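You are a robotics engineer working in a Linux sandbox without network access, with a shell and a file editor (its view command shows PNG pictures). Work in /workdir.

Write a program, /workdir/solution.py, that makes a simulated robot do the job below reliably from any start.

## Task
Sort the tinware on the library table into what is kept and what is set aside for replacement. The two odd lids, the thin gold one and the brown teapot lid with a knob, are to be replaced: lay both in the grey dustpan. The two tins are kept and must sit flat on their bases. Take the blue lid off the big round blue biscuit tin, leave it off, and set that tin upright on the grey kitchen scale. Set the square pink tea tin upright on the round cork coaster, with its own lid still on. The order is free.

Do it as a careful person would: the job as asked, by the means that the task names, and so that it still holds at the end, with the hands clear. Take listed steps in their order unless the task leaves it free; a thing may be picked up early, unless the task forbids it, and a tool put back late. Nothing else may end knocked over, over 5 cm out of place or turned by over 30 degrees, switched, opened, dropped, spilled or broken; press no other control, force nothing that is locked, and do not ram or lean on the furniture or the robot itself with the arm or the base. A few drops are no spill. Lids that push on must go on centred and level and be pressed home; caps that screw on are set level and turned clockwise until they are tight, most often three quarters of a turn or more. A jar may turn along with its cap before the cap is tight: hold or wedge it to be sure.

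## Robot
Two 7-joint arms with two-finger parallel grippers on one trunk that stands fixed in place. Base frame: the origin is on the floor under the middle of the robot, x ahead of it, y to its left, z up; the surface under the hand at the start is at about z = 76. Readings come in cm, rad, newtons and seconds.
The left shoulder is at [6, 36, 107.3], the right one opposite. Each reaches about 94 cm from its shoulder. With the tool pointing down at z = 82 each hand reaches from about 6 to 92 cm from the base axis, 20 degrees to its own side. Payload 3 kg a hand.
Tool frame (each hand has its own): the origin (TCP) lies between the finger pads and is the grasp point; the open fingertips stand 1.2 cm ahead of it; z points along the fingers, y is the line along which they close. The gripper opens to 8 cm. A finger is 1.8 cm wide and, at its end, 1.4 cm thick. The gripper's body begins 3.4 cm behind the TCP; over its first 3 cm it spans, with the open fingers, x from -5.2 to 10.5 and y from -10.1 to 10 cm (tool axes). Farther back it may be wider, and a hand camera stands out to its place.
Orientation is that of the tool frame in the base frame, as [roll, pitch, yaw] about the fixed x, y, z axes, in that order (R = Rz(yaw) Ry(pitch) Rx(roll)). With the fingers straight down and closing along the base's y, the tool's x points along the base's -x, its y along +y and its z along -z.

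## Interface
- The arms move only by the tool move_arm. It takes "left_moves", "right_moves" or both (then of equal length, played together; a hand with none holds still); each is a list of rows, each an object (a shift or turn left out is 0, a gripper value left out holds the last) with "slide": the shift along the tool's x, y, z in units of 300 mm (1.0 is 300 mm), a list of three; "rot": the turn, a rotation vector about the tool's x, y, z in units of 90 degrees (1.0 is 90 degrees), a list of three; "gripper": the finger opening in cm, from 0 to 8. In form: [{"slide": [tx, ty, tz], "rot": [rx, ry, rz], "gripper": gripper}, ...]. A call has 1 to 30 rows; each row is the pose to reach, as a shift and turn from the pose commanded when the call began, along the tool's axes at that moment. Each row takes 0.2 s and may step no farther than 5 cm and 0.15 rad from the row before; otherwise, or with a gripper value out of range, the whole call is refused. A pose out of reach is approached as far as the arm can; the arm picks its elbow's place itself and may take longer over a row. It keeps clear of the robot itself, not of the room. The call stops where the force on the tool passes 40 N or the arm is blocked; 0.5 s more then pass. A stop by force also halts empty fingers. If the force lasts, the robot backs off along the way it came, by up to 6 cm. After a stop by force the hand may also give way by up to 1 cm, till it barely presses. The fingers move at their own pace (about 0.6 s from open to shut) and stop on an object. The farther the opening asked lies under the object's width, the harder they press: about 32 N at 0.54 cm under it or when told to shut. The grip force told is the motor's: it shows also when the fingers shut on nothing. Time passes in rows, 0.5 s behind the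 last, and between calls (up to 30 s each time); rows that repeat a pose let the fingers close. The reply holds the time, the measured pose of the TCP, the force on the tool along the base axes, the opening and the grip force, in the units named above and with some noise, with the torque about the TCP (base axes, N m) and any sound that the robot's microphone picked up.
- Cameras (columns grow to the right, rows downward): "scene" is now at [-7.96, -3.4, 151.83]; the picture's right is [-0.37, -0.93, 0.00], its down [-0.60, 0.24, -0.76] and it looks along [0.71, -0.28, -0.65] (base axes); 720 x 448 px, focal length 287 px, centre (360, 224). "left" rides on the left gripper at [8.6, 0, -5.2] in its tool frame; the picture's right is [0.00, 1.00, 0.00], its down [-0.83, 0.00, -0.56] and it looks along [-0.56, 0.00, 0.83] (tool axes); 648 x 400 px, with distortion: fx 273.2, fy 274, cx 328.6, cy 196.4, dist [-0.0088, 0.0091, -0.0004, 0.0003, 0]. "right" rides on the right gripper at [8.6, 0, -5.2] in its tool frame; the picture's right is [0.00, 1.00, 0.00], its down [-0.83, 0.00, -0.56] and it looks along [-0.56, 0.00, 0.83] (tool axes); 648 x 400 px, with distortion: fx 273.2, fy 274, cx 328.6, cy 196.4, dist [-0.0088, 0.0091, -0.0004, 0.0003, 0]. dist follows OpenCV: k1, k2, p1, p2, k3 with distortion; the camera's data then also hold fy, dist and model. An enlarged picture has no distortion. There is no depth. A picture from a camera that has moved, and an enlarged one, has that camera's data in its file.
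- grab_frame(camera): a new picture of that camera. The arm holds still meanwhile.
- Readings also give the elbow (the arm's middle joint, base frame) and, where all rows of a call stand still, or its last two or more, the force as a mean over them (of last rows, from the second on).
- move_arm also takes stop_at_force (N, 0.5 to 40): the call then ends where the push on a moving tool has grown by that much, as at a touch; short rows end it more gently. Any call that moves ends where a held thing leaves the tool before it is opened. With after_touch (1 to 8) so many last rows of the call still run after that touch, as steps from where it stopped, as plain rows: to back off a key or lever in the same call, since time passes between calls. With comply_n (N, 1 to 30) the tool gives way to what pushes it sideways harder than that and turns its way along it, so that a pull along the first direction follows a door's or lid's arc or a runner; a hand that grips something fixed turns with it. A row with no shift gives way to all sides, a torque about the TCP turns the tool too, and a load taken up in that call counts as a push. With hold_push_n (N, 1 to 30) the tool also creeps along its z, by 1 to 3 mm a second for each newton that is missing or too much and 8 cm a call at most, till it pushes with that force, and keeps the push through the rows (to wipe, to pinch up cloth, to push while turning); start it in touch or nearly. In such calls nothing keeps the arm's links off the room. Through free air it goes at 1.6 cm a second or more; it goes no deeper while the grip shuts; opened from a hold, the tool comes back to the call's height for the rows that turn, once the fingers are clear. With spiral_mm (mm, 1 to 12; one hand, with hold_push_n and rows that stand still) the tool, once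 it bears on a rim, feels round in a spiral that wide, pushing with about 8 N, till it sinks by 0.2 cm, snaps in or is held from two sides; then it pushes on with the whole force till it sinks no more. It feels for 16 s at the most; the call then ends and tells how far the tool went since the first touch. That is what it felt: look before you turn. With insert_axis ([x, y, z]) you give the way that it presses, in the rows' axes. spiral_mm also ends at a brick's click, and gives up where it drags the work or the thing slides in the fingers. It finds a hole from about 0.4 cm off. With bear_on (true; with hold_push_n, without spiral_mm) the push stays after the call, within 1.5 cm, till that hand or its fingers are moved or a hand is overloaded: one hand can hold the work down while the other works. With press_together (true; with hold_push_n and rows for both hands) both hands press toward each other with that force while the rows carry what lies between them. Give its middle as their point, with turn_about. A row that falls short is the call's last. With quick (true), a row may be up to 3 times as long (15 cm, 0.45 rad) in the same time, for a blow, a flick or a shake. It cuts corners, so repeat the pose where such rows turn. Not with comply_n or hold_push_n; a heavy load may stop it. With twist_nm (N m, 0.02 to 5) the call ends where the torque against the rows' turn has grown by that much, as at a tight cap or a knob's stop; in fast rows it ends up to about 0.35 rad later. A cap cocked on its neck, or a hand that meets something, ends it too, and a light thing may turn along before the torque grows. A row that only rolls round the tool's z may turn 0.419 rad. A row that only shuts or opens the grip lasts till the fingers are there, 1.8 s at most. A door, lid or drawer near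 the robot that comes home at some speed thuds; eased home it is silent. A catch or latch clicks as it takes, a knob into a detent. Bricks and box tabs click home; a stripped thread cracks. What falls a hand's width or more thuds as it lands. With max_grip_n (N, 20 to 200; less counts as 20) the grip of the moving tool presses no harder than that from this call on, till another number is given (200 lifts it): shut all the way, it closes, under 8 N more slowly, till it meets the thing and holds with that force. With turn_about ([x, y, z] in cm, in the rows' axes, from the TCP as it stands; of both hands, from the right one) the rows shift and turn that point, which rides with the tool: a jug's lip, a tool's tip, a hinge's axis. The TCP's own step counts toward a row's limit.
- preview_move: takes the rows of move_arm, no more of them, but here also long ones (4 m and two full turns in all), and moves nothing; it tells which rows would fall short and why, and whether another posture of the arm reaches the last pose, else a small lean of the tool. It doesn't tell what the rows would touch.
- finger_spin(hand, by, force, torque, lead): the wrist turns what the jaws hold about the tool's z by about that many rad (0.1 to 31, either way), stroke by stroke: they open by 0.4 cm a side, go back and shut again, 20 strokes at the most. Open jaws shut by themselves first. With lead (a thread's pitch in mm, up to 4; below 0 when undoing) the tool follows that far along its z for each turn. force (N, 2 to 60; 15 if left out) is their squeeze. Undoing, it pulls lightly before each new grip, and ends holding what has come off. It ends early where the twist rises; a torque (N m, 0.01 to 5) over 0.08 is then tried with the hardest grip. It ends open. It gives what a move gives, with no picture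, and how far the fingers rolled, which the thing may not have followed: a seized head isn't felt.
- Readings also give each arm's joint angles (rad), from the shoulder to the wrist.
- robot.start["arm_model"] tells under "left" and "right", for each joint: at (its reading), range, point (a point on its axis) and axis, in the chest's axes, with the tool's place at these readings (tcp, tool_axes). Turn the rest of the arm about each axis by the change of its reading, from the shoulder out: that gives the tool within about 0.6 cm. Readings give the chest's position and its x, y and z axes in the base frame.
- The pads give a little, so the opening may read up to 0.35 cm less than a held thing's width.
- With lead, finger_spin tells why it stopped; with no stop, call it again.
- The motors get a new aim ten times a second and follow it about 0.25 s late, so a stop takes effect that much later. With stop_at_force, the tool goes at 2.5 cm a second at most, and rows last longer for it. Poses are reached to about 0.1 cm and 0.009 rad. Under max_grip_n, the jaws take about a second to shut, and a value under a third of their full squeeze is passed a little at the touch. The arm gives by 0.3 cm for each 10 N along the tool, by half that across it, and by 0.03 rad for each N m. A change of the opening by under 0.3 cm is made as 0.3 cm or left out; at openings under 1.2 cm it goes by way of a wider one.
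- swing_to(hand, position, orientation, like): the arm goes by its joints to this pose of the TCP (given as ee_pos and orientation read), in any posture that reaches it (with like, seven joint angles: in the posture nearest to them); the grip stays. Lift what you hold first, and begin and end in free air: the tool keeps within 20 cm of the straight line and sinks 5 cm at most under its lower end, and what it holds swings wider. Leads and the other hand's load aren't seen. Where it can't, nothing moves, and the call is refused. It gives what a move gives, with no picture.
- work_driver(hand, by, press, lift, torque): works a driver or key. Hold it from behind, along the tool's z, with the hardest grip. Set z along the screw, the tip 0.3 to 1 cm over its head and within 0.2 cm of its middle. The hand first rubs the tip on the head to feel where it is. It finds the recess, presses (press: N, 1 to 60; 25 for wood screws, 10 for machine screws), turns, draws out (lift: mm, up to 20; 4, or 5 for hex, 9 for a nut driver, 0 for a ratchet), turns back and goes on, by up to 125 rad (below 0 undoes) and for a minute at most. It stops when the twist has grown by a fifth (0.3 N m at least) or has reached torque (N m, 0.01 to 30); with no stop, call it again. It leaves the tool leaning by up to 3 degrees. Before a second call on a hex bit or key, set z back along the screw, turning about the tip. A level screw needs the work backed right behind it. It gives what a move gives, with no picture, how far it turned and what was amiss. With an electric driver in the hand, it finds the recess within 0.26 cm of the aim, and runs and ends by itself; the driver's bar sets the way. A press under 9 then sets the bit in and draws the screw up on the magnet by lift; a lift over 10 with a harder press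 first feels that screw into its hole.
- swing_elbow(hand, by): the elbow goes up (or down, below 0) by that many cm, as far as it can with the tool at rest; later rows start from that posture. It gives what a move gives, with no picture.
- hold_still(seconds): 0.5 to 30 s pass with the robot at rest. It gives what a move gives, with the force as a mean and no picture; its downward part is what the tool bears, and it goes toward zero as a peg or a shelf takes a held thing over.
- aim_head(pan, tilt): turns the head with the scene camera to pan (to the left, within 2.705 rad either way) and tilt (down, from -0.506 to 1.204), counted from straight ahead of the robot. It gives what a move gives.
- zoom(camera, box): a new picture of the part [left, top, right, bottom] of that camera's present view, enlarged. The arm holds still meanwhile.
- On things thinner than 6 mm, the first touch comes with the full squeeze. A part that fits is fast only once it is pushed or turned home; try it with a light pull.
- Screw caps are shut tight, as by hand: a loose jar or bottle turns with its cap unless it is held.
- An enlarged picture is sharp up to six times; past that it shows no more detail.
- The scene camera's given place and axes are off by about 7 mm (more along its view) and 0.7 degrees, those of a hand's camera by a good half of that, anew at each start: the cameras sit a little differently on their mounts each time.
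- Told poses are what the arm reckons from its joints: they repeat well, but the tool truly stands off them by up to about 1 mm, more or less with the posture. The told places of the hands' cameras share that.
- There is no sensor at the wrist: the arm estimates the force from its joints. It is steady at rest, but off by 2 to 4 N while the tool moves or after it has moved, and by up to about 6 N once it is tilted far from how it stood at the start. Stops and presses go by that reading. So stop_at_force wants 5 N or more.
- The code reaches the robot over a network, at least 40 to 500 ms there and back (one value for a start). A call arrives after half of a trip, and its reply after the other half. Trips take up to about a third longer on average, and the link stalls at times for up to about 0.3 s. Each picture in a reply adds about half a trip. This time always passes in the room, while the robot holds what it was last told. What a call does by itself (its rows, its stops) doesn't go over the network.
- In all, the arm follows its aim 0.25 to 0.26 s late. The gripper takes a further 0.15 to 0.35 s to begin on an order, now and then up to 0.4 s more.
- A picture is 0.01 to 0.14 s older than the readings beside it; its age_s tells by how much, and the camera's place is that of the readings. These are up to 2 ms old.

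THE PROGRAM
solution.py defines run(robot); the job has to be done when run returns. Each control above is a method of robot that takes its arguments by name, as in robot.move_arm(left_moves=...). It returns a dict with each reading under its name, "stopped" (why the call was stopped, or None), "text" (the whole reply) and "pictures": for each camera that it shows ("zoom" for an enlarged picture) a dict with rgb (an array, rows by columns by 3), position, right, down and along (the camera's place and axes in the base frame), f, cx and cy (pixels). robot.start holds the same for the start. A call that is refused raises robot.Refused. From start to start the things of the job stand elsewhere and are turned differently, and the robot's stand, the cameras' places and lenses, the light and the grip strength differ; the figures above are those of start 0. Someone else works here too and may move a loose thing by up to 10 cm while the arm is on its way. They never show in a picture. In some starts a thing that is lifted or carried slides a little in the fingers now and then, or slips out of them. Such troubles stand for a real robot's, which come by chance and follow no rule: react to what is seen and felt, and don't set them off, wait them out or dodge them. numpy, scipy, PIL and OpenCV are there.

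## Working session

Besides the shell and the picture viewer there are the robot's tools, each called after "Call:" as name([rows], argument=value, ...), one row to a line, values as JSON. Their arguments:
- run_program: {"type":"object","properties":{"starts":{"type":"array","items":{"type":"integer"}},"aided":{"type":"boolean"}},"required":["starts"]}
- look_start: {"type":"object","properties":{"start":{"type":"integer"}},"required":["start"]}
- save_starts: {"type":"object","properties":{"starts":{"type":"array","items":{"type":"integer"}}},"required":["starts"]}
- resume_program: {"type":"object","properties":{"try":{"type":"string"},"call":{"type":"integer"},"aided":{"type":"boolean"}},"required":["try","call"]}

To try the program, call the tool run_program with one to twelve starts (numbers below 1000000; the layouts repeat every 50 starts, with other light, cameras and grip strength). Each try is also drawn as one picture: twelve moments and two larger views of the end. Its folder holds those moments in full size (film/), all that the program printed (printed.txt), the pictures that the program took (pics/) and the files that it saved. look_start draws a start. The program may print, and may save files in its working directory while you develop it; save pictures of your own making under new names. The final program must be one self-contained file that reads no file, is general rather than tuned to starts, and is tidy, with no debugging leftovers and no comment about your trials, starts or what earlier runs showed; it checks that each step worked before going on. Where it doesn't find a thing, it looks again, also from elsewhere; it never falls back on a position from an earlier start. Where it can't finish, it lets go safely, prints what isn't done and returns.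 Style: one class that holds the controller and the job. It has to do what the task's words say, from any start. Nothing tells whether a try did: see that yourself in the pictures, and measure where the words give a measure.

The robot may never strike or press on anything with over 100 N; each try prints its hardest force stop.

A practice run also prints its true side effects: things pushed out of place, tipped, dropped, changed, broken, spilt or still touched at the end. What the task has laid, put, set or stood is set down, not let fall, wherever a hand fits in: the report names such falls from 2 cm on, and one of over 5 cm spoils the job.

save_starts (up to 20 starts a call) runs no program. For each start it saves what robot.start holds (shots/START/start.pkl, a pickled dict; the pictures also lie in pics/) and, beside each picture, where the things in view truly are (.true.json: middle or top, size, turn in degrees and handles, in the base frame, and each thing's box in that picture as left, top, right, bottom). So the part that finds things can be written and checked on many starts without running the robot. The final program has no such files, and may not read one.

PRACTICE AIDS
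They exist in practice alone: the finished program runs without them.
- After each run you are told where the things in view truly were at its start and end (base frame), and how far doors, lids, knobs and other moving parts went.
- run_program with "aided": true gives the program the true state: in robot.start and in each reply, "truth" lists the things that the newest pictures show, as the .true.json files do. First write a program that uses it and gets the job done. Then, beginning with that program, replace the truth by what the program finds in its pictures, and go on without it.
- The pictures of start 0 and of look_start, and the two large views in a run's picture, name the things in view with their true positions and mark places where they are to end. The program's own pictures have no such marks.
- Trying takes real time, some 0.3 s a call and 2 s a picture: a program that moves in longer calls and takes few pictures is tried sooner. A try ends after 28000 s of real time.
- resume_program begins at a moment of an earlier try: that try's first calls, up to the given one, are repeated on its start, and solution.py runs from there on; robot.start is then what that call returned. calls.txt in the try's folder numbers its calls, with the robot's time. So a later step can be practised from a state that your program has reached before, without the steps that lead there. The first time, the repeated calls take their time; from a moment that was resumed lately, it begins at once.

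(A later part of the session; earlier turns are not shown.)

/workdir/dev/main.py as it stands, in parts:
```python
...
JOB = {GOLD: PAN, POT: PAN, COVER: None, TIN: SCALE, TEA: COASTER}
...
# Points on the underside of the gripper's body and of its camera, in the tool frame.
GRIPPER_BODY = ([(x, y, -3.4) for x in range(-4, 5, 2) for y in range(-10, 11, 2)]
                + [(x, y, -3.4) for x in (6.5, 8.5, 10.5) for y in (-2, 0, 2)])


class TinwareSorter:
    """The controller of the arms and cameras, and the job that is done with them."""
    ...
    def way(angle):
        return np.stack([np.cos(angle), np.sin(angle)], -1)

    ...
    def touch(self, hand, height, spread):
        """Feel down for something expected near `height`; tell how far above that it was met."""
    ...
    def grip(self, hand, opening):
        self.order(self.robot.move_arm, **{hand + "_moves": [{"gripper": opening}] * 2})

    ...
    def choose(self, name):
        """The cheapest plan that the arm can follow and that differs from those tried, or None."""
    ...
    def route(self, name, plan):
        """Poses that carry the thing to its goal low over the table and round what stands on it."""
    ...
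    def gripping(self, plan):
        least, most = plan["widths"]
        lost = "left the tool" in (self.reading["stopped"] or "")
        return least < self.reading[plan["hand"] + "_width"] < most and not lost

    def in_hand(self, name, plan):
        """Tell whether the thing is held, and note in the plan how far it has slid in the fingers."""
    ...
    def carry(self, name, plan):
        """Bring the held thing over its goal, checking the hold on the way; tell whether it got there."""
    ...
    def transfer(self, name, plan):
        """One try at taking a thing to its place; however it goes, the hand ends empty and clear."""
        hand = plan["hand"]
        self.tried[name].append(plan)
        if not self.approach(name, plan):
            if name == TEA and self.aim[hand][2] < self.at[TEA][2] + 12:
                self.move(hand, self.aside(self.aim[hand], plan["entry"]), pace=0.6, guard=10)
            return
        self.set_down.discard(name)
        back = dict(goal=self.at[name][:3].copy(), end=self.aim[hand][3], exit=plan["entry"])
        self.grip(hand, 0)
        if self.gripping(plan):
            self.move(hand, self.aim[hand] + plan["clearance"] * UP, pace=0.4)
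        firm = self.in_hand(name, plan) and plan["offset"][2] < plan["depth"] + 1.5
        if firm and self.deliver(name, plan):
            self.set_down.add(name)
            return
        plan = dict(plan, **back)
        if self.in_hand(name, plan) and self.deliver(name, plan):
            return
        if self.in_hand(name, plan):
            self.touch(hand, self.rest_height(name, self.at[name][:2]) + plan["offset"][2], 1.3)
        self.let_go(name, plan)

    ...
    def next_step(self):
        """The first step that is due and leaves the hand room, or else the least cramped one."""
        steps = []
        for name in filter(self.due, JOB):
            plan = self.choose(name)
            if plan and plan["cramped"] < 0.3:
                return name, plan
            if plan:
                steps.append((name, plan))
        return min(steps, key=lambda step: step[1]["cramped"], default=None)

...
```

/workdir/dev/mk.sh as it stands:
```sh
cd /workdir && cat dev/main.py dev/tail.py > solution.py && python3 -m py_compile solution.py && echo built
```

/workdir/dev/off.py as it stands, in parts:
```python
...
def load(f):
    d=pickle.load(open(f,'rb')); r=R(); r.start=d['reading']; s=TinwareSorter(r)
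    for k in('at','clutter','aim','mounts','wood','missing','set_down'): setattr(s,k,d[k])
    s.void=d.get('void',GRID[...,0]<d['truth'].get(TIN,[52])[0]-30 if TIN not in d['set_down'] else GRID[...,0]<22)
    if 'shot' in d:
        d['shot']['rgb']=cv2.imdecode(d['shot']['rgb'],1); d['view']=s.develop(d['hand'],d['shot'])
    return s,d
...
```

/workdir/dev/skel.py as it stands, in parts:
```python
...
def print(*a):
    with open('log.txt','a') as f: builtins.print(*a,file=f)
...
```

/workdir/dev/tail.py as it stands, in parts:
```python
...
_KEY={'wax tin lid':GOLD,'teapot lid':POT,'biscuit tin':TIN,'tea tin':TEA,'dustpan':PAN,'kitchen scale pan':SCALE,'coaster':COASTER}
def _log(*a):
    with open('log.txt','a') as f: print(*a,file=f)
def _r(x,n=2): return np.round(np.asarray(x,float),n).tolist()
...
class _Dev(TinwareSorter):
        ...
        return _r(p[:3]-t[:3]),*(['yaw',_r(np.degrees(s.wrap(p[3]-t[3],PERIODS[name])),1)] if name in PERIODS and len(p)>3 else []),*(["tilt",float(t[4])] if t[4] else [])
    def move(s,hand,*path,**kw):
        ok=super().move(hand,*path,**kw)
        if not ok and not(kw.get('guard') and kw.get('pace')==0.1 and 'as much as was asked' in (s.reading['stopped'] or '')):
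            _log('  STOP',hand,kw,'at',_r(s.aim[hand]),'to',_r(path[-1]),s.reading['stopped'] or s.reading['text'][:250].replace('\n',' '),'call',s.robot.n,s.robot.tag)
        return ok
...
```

```bash
cd /workdir; python3 dev/sum.py 021; head -12 runs/021_start10/log.txt | cut -c1-200; grep -n 'in_hand\|moved\|STOP' runs/021_start10/log.txt | head -12 | cut -c1-220
```

```text
== 021_start2
   approach True ([-0.08, -0.04, 0.0],) shows 0.42 0.34 0.46 call 59
   END gold [-0.4, 5.1] z76.3 teapot [0.6, -5.0] z76.3 blue [-46.0, -20.1] z76.0 biscuit [-1.1, 1.8] z77.8 tea [0.4, 0.1] z76.6 tealid [0.0, 0.0, 9.8]
   plans gold:r2 teapot:r4 blue:l0 biscuit:l61 tea:r0 | touches 0.22 0.17 0.07 -0.13 -0.03 0.17 -0.26 | previews failed 0
== 021_start5
   FIND coaster scene False 0.34 ([-0.18, -0.07, 0.0],) call 156 survey
   END gold [-0.8, 4.9] z76.3 teapot [0.5, -5.1] z76.3 blue [-46.3, -23.9] z76.0 biscuit [0.0, 0.3] z77.8 tea [-0.1, 0.4] z76.6 tealid [0.0, 0.0, 9.8]
   plans gold:r1 teapot:l1 blue:l0 biscuit:l2 tea:r-0 | touches 0.28 -0.23 0.26 -0.12 -0.02 -0.28 -0.12 | previews failed 0
== 021_start8
   END gold [0.5, 5.0] z76.3 teapot [0.4, -4.8] z76.3 blue [-31.9, -41.2] z76.0 biscuit [0.2, 0.3] z77.8 tea [-0.3, -0.2] z76.6 tealid [0.0, 0.0, 9.8]
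   plans gold:r1 teapot:l4 blue:l0 biscuit:l5 tea:r0 | touches 0.35 -0.06 0.07 -0.08 0.00 0.14 -0.17 | previews failed 0
== 021_start9
   END gold [0.5, 5.3] z76.3 teapot [0.5, -4.9] z76.3 blue [-37.4, -36.8] z76.0 biscuit [0.5, 0.3] z77.8 tea [0.1, 0.1] z76.6 tealid [0.0, 0.0, 9.8]
   plans gold:r1 teapot:l1 blue:l0 biscuit:l3 tea:r-0 | touches 0.34 -0.03 0.15 -0.14 0.31 0.26 0.35 | previews failed 0
== 021_start10
   STOP right at [41.5, -0.71, 87.64, 0.2, 0.0] to [41.33, -4.58, 85.2, 0.18, 0.0] row 8 the held thing left the tool call 37 held gold lid
   in_hand False w 0.0 f 31.5 [0.1, -4.35, 1.6] ([-1.17, -3.27, 11.34], 'tilt', 47.0)  call 37
   in_hand False w 0.0 f 31.5 [0.1, -4.35, 1.6] ([-1.17, -3.27, 11.34], 'tilt', 47.0)  call 37
   !! moved teapot lid [55.5, -17.9, 76.0, -0.16, 0.0] [60.1, -18.8, 76.0, -0.16, 0.0] call 48 approach teapot lid
   !! moved teapot lid [60.1, -18.8, 76.0, -0.16, 0.0] [61.1, -18.9, 76.0, -0.17, 0.0] call 49 approach teapot lid
   approach False ([-5.62, 0.9, 0.0],) shows 0.58 -0.09 call 49
   STOP left at [38.15, 9.62, 80.11, 0.53, 0.0] to [37.98, 9.6, 78.3, 0.52, 0.0] row 12 the force on the tool changed by as much as was asked call 83 approach gold lid
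   approach False ([-0.05, 0.02, 0.0],) shows 0.88 0.90 call 84
   STOP left at [37.88, 9.59, 80.13, 0.52, 0.01] to [37.96, 9.59, 78.3, 0.52, 0.0] row 13 the force on the tool changed by as much as was asked call 95 approach gold lid
   approach False ([-0.06, 0.02, 0.0],) shows 0.88 0.89 call 96
   STOP left at [37.91, 9.58, 80.13, 0.52, 0.0] to [37.98, 9.59, 78.3, 0.52, 0.0] row 13 the force on the tool changed by as much as was asked call 108 approach gold lid
   approach False ([-0.05, 0.01, 0.0],) shows 0.87 0.90 call 109
   STOP left at [38.01, 9.61, 80.09, 0.52, 0.0] to [37.95, 9.6, 78.3, 0.52, 0.0] row 13 the force on the tool changed by as much as was asked call 122 approach gold lid
   approach False ([-0.07, 0.03, 0.0],) shows 0.88 0.89 call 123
   STOP left at [38.0, 9.55, 80.07, 0.52, -0.0] to [37.96, 9.6, 78.3, 0.52, 0.0] row 14 the force on the tool changed by as much as was asked call 137 approach gold lid
   approach False ([-0.07, 0.04, 0.0],) shows 0.88 0.90 call 138
   END gold [-37.8, 3.2] z76.0 teapot [0.5, 5.0] z76.3 blue [-36.9, -37.3] z76.0 biscuit [0.4, 0.1] z77.8 tea [0.0, -0.1] z76.6 tealid [0.0, 0.0, 9.8]
   plans gold:r3 gold:r187 teapot:r1 gold:r187 teapot:r8 gold:l15 gold:l15 gold:l15 gold:l15 gold:l15 blue:l0 biscuit:l3 tea:l-0 | touches 0.30 0.03 2.67 2.68 2.70 2.68 2.66 -0.11 0.15 0.24 0.12 | previews failed 7
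== 021_start14
   END gold [0.4, 5.0] z76.3 teapot [0.4, -5.0] z76.3 blue [-51.0, -10.4] z76.0 biscuit [0.0, 0.5] z77.8 tea [0.3, 0.1] z76.6 tealid [0.0, 0.0, 9.8]
   plans gold:r1 teapot:r15 blue:l0 biscuit:r3 tea:l0 | touches 0.35 -0.40 0.03 -0.12 -0.02 -0.03 -0.13 | previews failed 2
mounts 1640 [0.22, 0.06, -0.43, -0.51, -0.41, -0.99] [-0.07, -0.41, -0.34, -0.34, 0.05, -0.17] [-0.2, -0.16, -0.46, -0.39, -0.19, 0.07]
mounts 1792 [0.2, 0.08, -0.42, -0.52, -0.42, -0.99] [-0.06, -0.41, -0.34, -0.34, 0.06, -0.18] [-0.21, -0.16, -0.46, -0.4, -0.2, 0.06]
survey t=44 call 22 tea tin 0.88, biscuit tin 0.91, blue lid 0.89, dustpan 0.77, scale 0.79, gold lid 0.90, teapot lid 0.73, coaster 0.91 
plan gold lid {'hand': 'right', 'tilt': 0.0, 'offset': [0.0, -4.35, 1.4], 'goal': [41.95, -32.59, 76.35], 'start': 0.26, 'end': 0.0, 'entry': 0.0, 'exit': 0.0, 'cost': 2.77, 'cramped': 0.0}
  touch 0.30
  approach True ([0.01, -0.03, 0.15], 'tilt', 4.0) shows 0.93 0.92 0.86 call 33
  in_hand True w 0.14 f 40.8 [0.1, -4.35, 1.6] ([-0.14, -0.01, 0.31], 'tilt', 4.0) shows 0.84 call 36
  route 27 top 10.1
  STOP right {'pace': 2.5, 'sink': 1.0} at [41.5, -0.71, 87.64, 0.2, 0.0] to [41.33, -4.58, 85.2, 0.18, 0.0] stopped in row 8 (right hand): the held thing left the tool; the commanded pose is now the 
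  in_hand False w 0.0 f 31.5 [0.1, -4.35, 1.6] ([-1.17, -3.27, 11.34], 'tilt', 47.0)  call 37
  in_hand False w 0.0 f 31.5 [0.1, -4.35, 1.6] ([-1.17, -3.27, 11.34], 'tilt', 47.0)  call 37
survey t=85 call 42 tea tin 0.88, biscuit tin 0.94, blue lid 0.86, dustpan 0.78, scale 0.79, gold lid 0.84, teapot lid 0.74, coaster 0.91 
7:  in_hand True w 0.14 f 40.8 [0.1, -4.35, 1.6] ([-0.14, -0.01, 0.31], 'tilt', 4.0) shows 0.84 call 36
9:  STOP right {'pace': 2.5, 'sink': 1.0} at [41.5, -0.71, 87.64, 0.2, 0.0] to [41.33, -4.58, 85.2, 0.18, 0.0] stopped in row 8 (right hand): the held thing left the tool; the commanded pose is now the measured one call 
10:  in_hand False w 0.0 f 31.5 [0.1, -4.35, 1.6] ([-1.17, -3.27, 11.34], 'tilt', 47.0)  call 37
11:  in_hand False w 0.0 f 31.5 [0.1, -4.35, 1.6] ([-1.17, -3.27, 11.34], 'tilt', 47.0)  call 37
15:  !! moved teapot lid [55.5, -17.9, 76.0, -0.16, 0.0] [60.1, -18.8, 76.0, -0.16, 0.0] call 48 approach teapot lid
16:  !! moved teapot lid [60.1, -18.8, 76.0, -0.16, 0.0] [61.1, -18.9, 76.0, -0.17, 0.0] call 49 approach teapot lid
23:  in_hand True w 1.87 f 41.0 [0.0, 0.0, 3.8]   call 65
25:  in_hand True w 1.87 f 41.1 [0.0, 0.0, 3.8]   call 66
26:  in_hand True w 1.87 f 40.9 [0.0, 0.0, 3.8]   call 67
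30:  STOP left {'pace': 0.3, 'guard': 6} at [38.15, 9.62, 80.11, 0.53, 0.0] to [37.98, 9.6, 78.3, 0.52, 0.0] stopped in row 12 (left hand): the force on the tool changed by as much as was asked; the commanded pose now li
35:  STOP left {'pace': 0.3, 'guard': 6} at [37.88, 9.59, 80.13, 0.52, 0.01] to [37.96, 9.59, 78.3, 0.52, 0.0] stopped in row 13 (left hand): the force on the tool changed by as much as was asked; the commanded pose now 
41:  STOP left {'pace': 0.3, 'guard': 6} at [37.91, 9.58, 80.13, 0.52, 0.0] to [37.98, 9.59, 78.3, 0.52, 0.0] stopped in row 13 (left hand): the force on the tool changed by as much as was asked; the commanded pose now l
```

```bash
cd /workdir && cat > dev/t_cost.py <<'EOF'
import sys,glob
sys.path.insert(0,'/workdir/dev')
from off import *
import collections
for run in sys.argv[1:]:
    out=[]
    for f in sorted(glob.glob(run+'/plan_*.pkl')):
        s,d=load(f); s.feasible=lambda n,p:True; p=s.choose(d['name'])
        out.append('%s:%s%.0f/%.1f'%(d['name'].split()[0],p['hand'][0],p['cost'],p['cramped']))
    print(run[-12:],*out)
EOF
python3 dev/t_cost.py runs/015_* runs/021_* > /tmp/old.txt
python3 - <<'EOF'
s=open('dev/main.py').read()
def rep(a,b):
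    global s
    assert s.count(a)==1,(s.count(a),a)
    s=s.replace(a,b)
rep('''GRIPPER_BODY = ([(x, y, -3.4) for x in range(-4, 5, 2) for y in range(-10, 11, 2)]
''','''GRIPPER_BODY = ([(x, y, -3.4) for x in range(-4, 5, 2) for y in range(-10, 11, 2)]
                + [(-5.4, y, -4.0) for y in range(-10, 11, 2)]
''')
rep('''        """The first step that is due and leaves the hand room, or else the least cramped one."""
        steps = []
        for name in filter(self.due, JOB):
''','''        """The first step that is due and leaves the hand room, or else the least cramped one.

        A step that has failed twice waits for the others, which may clear its way.
        """
        steps = []
        for name in sorted(filter(self.due, JOB), key=lambda name: len(self.tried[name]) // 2):
''')
open('dev/main.py','w').write(s)
EOF
python3 dev/t_cost.py runs/015_* runs/021_* > /tmp/new.txt; paste -d'\n' /tmp/old.txt /tmp/new.txt
```

```text
s/015_start0 gold:l2/0.0 teapot:l4/0.0 blue:l0/0.0 biscuit:l2/0.0 tea:l0/0.0
s/015_start0 gold:l3/0.0 teapot:l4/0.0 blue:l0/0.0 biscuit:l2/0.0 tea:l0/0.0
s/015_start2 gold:r1/0.0 teapot:r4/0.0 teapot:r4/0.0 teapot:r4/0.0 blue:l0/0.0 biscuit:l63/0.0 biscuit:l64/0.0 tea:r0/0.0
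s/015_start2 gold:r1/0.0 teapot:r5/0.0 teapot:r10/0.0 teapot:r4/0.0 blue:l0/0.0 biscuit:l63/0.0 biscuit:l64/0.0 tea:r0/0.0
s/015_start3 gold:r3/0.0 teapot:l3/0.0 blue:r2/0.0 biscuit:l3/0.0 tea:r0/0.0
s/015_start3 gold:r3/0.0 teapot:l3/0.0 blue:r2/0.0 biscuit:l3/0.0 tea:r0/0.0
s/015_start4 gold:r1/0.0 teapot:l3/0.0 blue:l0/0.0 biscuit:l5/0.0 tea:l0/0.0
s/015_start4 gold:r1/0.0 teapot:l6/0.0 blue:l0/0.0 biscuit:l5/0.0 tea:l0/0.0
s/015_start6 gold:l2/0.0 teapot:l1/0.0 blue:l1/0.0 biscuit:l1/0.0 tea:r-0/0.0
s/015_start6 gold:l2/0.0 teapot:l1/0.0 blue:l1/0.0 biscuit:l1/0.0 tea:r-0/0.0
s/015_start9 gold:r1/0.0 gold:l296/14.2 gold:l296/14.2 gold:l296/14.2 gold:l296/14.2 gold:r296/14.2 teapot:r2/0.0 blue:l0/0.0 biscuit:l3/0.0 tea:r-0/0.0
s/015_start9 gold:r1/0.0 gold:l296/14.2 gold:l296/14.2 gold:l296/14.2 gold:l296/14.2 gold:r296/14.2 teapot:r2/0.0 blue:l0/0.0 biscuit:l3/0.0 tea:r-0/0.0
/021_start10 gold:r3/0.0 gold:r186/8.8 teapot:r1/0.0 gold:r186/8.8 teapot:l7/0.0 gold:l15/0.0 gold:l15/0.0 gold:l15/0.0 gold:l15/0.0 gold:l15/0.0 blue:l0/0.0 biscuit:l3/0.0 tea:l-0/0.0
/021_start10 gold:r3/0.0 gold:r186/8.8 teapot:r1/0.0 gold:r186/8.8 teapot:l13/0.0 gold:l167/7.6 gold:l167/7.6 gold:l167/7.6 gold:l167/7.6 gold:l167/7.6 blue:l0/0.0 biscuit:l3/0.0 tea:l-0/0.0
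/021_start14 gold:r1/0.0 teapot:l10/0.0 blue:l0/0.0 biscuit:r3/0.0 tea:l0/0.0
/021_start14 gold:r1/0.0 teapot:l17/0.0 blue:l0/0.0 biscuit:r3/0.0 tea:l0/0.0
s/021_start2 gold:r2/0.0 teapot:r4/0.0 blue:l0/0.0 biscuit:l61/0.0 tea:r0/0.0
s/021_start2 gold:r2/0.0 teapot:r5/0.0 blue:l0/0.0 biscuit:l61/0.0 tea:r0/0.0
s/021_start5 gold:r1/0.0 teapot:l1/0.0 blue:l0/0.0 biscuit:l2/0.0 tea:r-0/0.0
s/021_start5 gold:r1/0.0 teapot:l1/0.0 blue:l0/0.0 biscuit:l2/0.0 tea:r-0/0.0
s/021_start8 gold:r1/0.0 teapot:l4/0.0 blue:l0/0.0 biscuit:l5/0.0 tea:r0/0.0
s/021_start8 gold:r1/0.0 teapot:l6/0.0 blue:l0/0.0 biscuit:l5/0.0 tea:r0/0.0
s/021_start9 gold:r1/0.0 teapot:l1/0.0 blue:l0/0.0 biscuit:l3/0.0 tea:r-0/0.0
s/021_start9 gold:r1/0.0 teapot:l1/0.0 blue:l0/0.0 biscuit:l3/0.0 tea:r-0/0.0
```

```bash
cd /workdir && python3 - <<'EOF'
s=open('dev/main.py').read()
def rep(a,b):
    global s
    assert s.count(a)==1,(s.count(a),a)
    s=s.replace(a,b)
rep('''        if self.in_hand(name, plan):
            self.touch(hand, self.rest_height''','''        if self.gripping(plan):
            self.touch(hand, self.rest_height''')
open('dev/main.py','w').write(s)
t=open('dev/tail.py').read()
t=t.replace('''    def move(s,hand,*path,**kw):
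''','''    def carry(s,name,plan):
        if not hasattr(s,'inject'): s.inject=list(_INJECT); s.rng=np.random.default_rng()
        s.fuse=None
        if name in s.inject:
            s.inject.remove(name); s.fuse=int(s.rng.integers(1,len(TinwareSorter.route(s,name,plan))))
        r=super().carry(name,plan); s.fuse=None; return r
    def move(s,hand,*path,**kw):
        if getattr(s,'fuse',None) is not None:
            if s.fuse<=len(path):
                super().move(hand,*path[:s.fuse],**kw); s.fuse=None
                s.grip(hand,min(8,s.reading[hand+'_width']+0.8)); s.grip(hand,0)
                s.reading=dict(s.reading,stopped='the held thing left the tool'); _log('  INJECT drop at',_r(s.aim[hand]),'call',s.robot.n); return False
            s.fuse-=len(path)
''')
t=t.replace("def _log(*a):","_INJECT=[]\ndef _log(*a):")
open('dev/tail.py','w').write(t)
open('dev/mk.sh','w').write('''cd /workdir && cat dev/main.py dev/tail.py | sed "s/^_INJECT=.*/_INJECT=[$1]/" > solution.py && python3 -m py_compile solution.py && echo built\n''')
EOF
sh dev/mk.sh GOLD,POT,COVER,TIN,TEA; grep -n "^_INJECT" solution.py
```

```text
built
919:_INJECT=[GOLD,POT,COVER,TIN,TEA]
```

Call:
run_program(starts=[11,12,15,17], aided=true)

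```text
start 11: the program ran to its end; ended at 632 s after 288 calls; force stops 0; side effects: tea tin is still touched; tea tin/cap is still touched; picture: runs/022_start11/film.png
truly, at the start (base frame, cm): wax tin lid middle [45.2, 14.0, 85.2], turned -90.0 degrees; dustpan top [36.1, -31.7, 76.5], turned 95.0 degrees; teapot lid middle [58.0, -17.0, 78.0], turned -90.0 degrees; biscuit tin middle [52.0, 15.0, 80.2], turned -90.0 degrees; kitchen scale pan top [84.8, 4.0, 77.8], turned -90.0 degrees; tea tin middle [33.3, -2.1, 81.6], turned -138.0 degrees; coaster middle [59.6, -2.9, 76.3], turned 93.0 degrees; mug middle [64.0, -31.0, 80.7], turned -70.0 degrees; lid middle [52.0, 15.0, 84.8], turned -90.0 degrees; mug middle [69.0, -45.0, 80.7], turned -120.0 degrees; kettle lid middle [87.4, -30.6, 97.5], turned to -0.0 degrees (shut 0.0, open 82.0); kettle switch middle [76.7, -33.1, 79.8], turned to 0.0 degrees (shut 0.0, open 14.0); teaspoon middle [54.0, -42.0, 76.7], turned -85.0 degrees; kettle middle [86.6, -33.3, 87.4], turned -105.0 degrees; milk jug middle [80.0, -16.0, 81.0], turned 90.0 degrees; dustpan middle [36.4, -35.5, 79.2], turned 95.0 degrees
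truly, at the end (base frame, cm): wax tin lid middle [40.7, -30.8, 76.8], turned 160.0 degrees; dustpan top [36.0, -31.8, 76.5], turned 95.0 degrees; teapot lid middle [30.5, -31.8, 78.4], turned -82.0 degrees; biscuit tin middle [85.2, 4.5, 82.0], turned -94.0 degrees; tea tin middle [37.5, 62.5, 105.8], turned -73.0 degrees; coaster middle [59.6, -2.9, 76.3], turned 93.0 degrees; lid middle [37.6, 62.0, 110.9], turned -73.0 degrees; book middle [61.0, -63.0, 77.5], turned -179.0 degrees; lid middle [45.9, 40.0, 77.7], turned -88.0 degrees; book middle [62.0, 61.0, 77.5], turned 38.0 degrees; teaspoon middle [54.0, -42.0, 76.7], turned -85.0 degrees; water jug middle [63.0, -84.0, 86.5], turned 70.0 degrees; dustpan middle [36.3, -35.6, 79.2], turned 95.0 degrees
truly, parts that move: kettle lid turns from 0 (shut) to 82 (open) degrees: -0 at the start, -0 to -0 on the way, -0 at the end; kettle switch turns from 0 (shut) to 14 (open) degrees: 0 at the start, 0 to 0 on the way, 0 at the end; right table drawer slides from 0 (shut) to 281 (open) mm: 0 at the start, 0 to 0 on the way, 0 at the end; kitchen scale tare button slides from 0 (shut) to 2 (open) mm: -0 at the start, -0 to -0 on the way, -0 at the end; middle table drawer slides from 0 (shut) to 281 (open) mm: 0 at the start, 0 to 0 on the way, 0 at the end; left table drawer slides from 0 (shut) to 281 (open) mm: 0 at the start, 0 to 0 on the way, 0 at the end
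Not done: the tea tin is not in its place on the coaster

start 12: the program ran to its end; ended at 642 s after 298 calls; force stops 0; side effects: none; picture: runs/022_start12/film.png
truly, at the start (base frame, cm): wax tin lid middle [50.2, 29.0, 85.2], turned -90.0 degrees; dustpan top [39.2, -31.2, 76.5], turned 95.0 degrees; teapot lid middle [67.4, -0.9, 78.0], turned -175.0 degrees; biscuit tin middle [57.0, 30.0, 80.2], turned -90.0 degrees; kitchen scale pan top [89.8, 19.0, 77.8], turned -90.0 degrees; tea tin middle [48.7, -2.5, 81.6], turned 171.0 degrees; coaster middle [63.1, 12.6, 76.3], turned 83.0 degrees; lid middle [57.0, 30.0, 84.8], turned -90.0 degrees; lid middle [48.7, -2.5, 86.7], turned 171.0 degrees; mug middle [69.0, -16.0, 80.7], turned -70.0 degrees; kettle lid middle [92.4, -15.6, 97.5], turned to -0.0 degrees (shut 0.0, open 82.0); teaspoon middle [59.0, -27.0, 76.7], turned -85.0 degrees; mug middle [74.0, -30.0, 80.7], turned -120.0 degrees; kettle switch middle [81.7, -18.1, 79.8], turned to 0.0 degrees (shut 0.0, open 14.0); milk jug middle [85.0, -1.0, 81.0], turned 90.0 degrees; dustpan middle [39.5, -35.0, 79.2], turned 95.0 degrees
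truly, at the end (base frame, cm): wax tin lid middle [44.4, -30.3, 76.8], turned -111.0 degrees; dustpan top [39.2, -31.2, 76.5], turned 95.0 degrees; teapot lid middle [34.0, -31.2, 78.4], turned -161.0 degrees; biscuit tin middle [90.2, 19.9, 82.0], turned -90.0 degrees; tea tin middle [62.9, 12.6, 82.2], turned 165.0 degrees; coaster middle [63.1, 12.6, 76.3], turned 83.0 degrees; water jug middle [68.0, -69.0, 86.5], turned 70.0 degrees; lid middle [63.0, 54.1, 77.7], turned -90.0 degrees
truly, parts that move: kettle lid turns from 0 (shut) to 82 (open) degrees: -0 at the start, -0 to -0 on the way, -0 at the end; kettle switch turns from 0 (shut) to 14 (open) degrees: 0 at the start, 0 to 0 on the way, 0 at the end; middle table drawer slides from 0 (shut) to 281 (open) mm: 0 at the start, 0 to 0 on the way, 0 at the end; kitchen scale tare button slides from 0 (shut) to 2 (open) mm: -0 at the start, -0 to -0 on the way, -0 at the end; left table drawer slides from 0 (shut) to 281 (open) mm: 0 at the start, 0 to 0 on the way, 0 at the end; right table drawer slides from 0 (shut) to 281 (open) mm: 0 at the start, 0 to 0 on the way, 0 at the end
The tinware is sorted.

start 15: the program ran to its end; ended at 597 s after 281 calls; force stops 0; side effects: none; picture: runs/022_start15/film.png
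truly, at the start (base frame, cm): wax tin lid middle [50.2, 19.0, 85.2], turned -90.0 degrees; dustpan top [38.1, -31.1, 76.5], turned 91.0 degrees; teapot lid middle [54.9, -5.5, 78.0], turned -65.0 degrees; biscuit tin middle [57.0, 20.0, 80.2], turned -90.0 degrees; kitchen scale pan top [89.8, 9.0, 77.8], turned -90.0 degrees; tea tin middle [38.9, -10.0, 81.6], turned 68.0 degrees; coaster middle [69.1, 1.6, 76.3], turned -159.0 degrees; lid middle [57.0, 20.0, 84.8], turned -90.0 degrees; lid middle [38.9, -10.0, 86.7], turned 68.0 degrees; dustpan middle [38.2, -34.9, 79.2], turned 91.0 degrees; mug middle [69.0, -26.0, 80.7], turned -70.0 degrees; teaspoon middle [59.0, -37.0, 76.7], turned -85.0 degrees; mug middle [74.0, -40.0, 80.7], turned -120.0 degrees; kitchen scale tare button middle [79.4, 3.5, 77.9], slid to -0.0 (shut 0.0, open 0.2)
truly, at the end (base frame, cm): wax tin lid middle [33.1, -30.8, 76.8], turned -105.0 degrees; dustpan top [38.1, -31.1, 76.5], turned 91.0 degrees; teapot lid middle [42.9, -30.5, 78.4], turned -65.0 degrees; biscuit tin middle [90.1, 9.2, 82.0], turned -90.0 degrees; tea tin middle [69.2, 1.7, 82.2], turned 75.0 degrees; coaster middle [69.1, 1.6, 76.3], turned -159.0 degrees; lid middle [50.9, 46.0, 77.7], turned -91.0 degrees; water jug middle [68.0, -79.0, 86.5], turned 70.0 degrees; book middle [66.0, -58.0, 77.5], turned -179.0 degrees; book middle [67.0, 66.0, 77.5], turned 38.0 degrees
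truly, parts that move: kitchen scale tare button slides from 0 (shut) to 2 (open) mm: -0 at the start, -0 to -0 on the way, -0 at the end; middle table drawer slides from 0 (shut) to 281 (open) mm: 0 at the start, 0 to 0 on the way, 0 at the end; left table drawer slides from 0 (shut) to 281 (open) mm: 0 at the start, 0 to 0 on the way, 0 at the end; kettle switch turns from 0 (shut) to 14 (open) degrees: 0 at the start, 0 to 0 on the way, 0 at the end; right table drawer slides from 0 (shut) to 281 (open) mm: 0 at the start, 0 to 0 on the way, 0 at the end
The tinware is sorted.

start 17: the program ran to its end; ended at 727 s after 378 calls; force stops 0; side effects: teapot lid was let fall 4 cm into its place; picture: runs/022_start17/film.png
truly, at the start (base frame, cm): wax tin lid middle [50.2, 9.0, 85.2], turned -90.0 degrees; dustpan top [42.0, -37.0, 76.5], turned -90.0 degrees; teapot lid middle [67.9, -20.9, 78.0], turned 17.0 degrees; biscuit tin middle [57.0, 10.0, 80.2], turned -90.0 degrees; kitchen scale pan top [89.8, -1.0, 77.8], turned -90.0 degrees; tea tin middle [49.5, -9.6, 81.6], turned -179.0 degrees; coaster middle [67.0, -9.0, 76.3], turned -90.0 degrees; mug middle [69.0, -36.0, 80.7], turned -70.0 degrees; lid middle [57.0, 10.0, 84.8], turned -90.0 degrees; lid middle [49.5, -9.6, 86.7], turned -179.0 degrees; kettle lid middle [92.4, -35.6, 97.5], turned to -0.0 degrees (shut 0.0, open 82.0); mug middle [74.0, -50.0, 80.7], turned -120.0 degrees; teaspoon middle [59.0, -47.0, 76.7], turned -85.0 degrees; kettle switch middle [81.7, -38.1, 79.8], turned to 0.0 degrees (shut 0.0, open 14.0); dustpan middle [42.0, -33.2, 79.2], turned -90.0 degrees; milk jug middle [85.0, -21.0, 81.0], turned 90.0 degrees
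truly, at the end (base frame, cm): wax tin lid middle [48.4, -40.7, 76.8], turned -110.0 degrees; dustpan top [42.0, -36.9, 76.5], turned -90.0 degrees; teapot lid middle [56.7, -29.3, 80.4], turned 66.0 degrees; biscuit tin middle [88.6, 0.3, 82.0], turned -95.0 degrees; tea tin middle [66.7, -9.2, 82.2], turned 180.0 degrees; coaster middle [67.0, -9.0, 76.3], turned -90.0 degrees; teaspoon middle [59.0, -47.0, 76.7], turned -85.0 degrees; dustpan middle [42.0, -33.1, 79.2], turned -90.0 degrees; book middle [66.0, -68.0, 77.5], turned -179.0 degrees; book middle [67.0, 56.0, 77.5], turned 38.0 degrees; lid middle [50.9, 34.0, 77.7], turned -90.0 degrees
truly, parts that move: kettle lid turns from 0 (shut) to 82 (open) degrees: -0 at the start, -0 to -0 on the way, -0 at the end; kettle switch turns from 0 (shut) to 14 (open) degrees: 0 at the start, 0 to 0 on the way, 0 at the end; middle table drawer slides from 0 (shut) to 281 (open) mm: 0 at the start, 0 to 0 on the way, 0 at the end; kitchen scale tare button slides from 0 (shut) to 2 (open) mm: -0 at the start, -0 to -0 on the way, -0 at the end; left table drawer slides from 0 (shut) to 281 (open) mm: 0 at the start, 0 to 0 on the way, 0 at the end; right table drawer slides from 0 (shut) to 281 (open) mm: 0 at the start, 0 to 0 on the way, 0 at the end
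Not done: the teapot lid is not in its place on the dustpan
```

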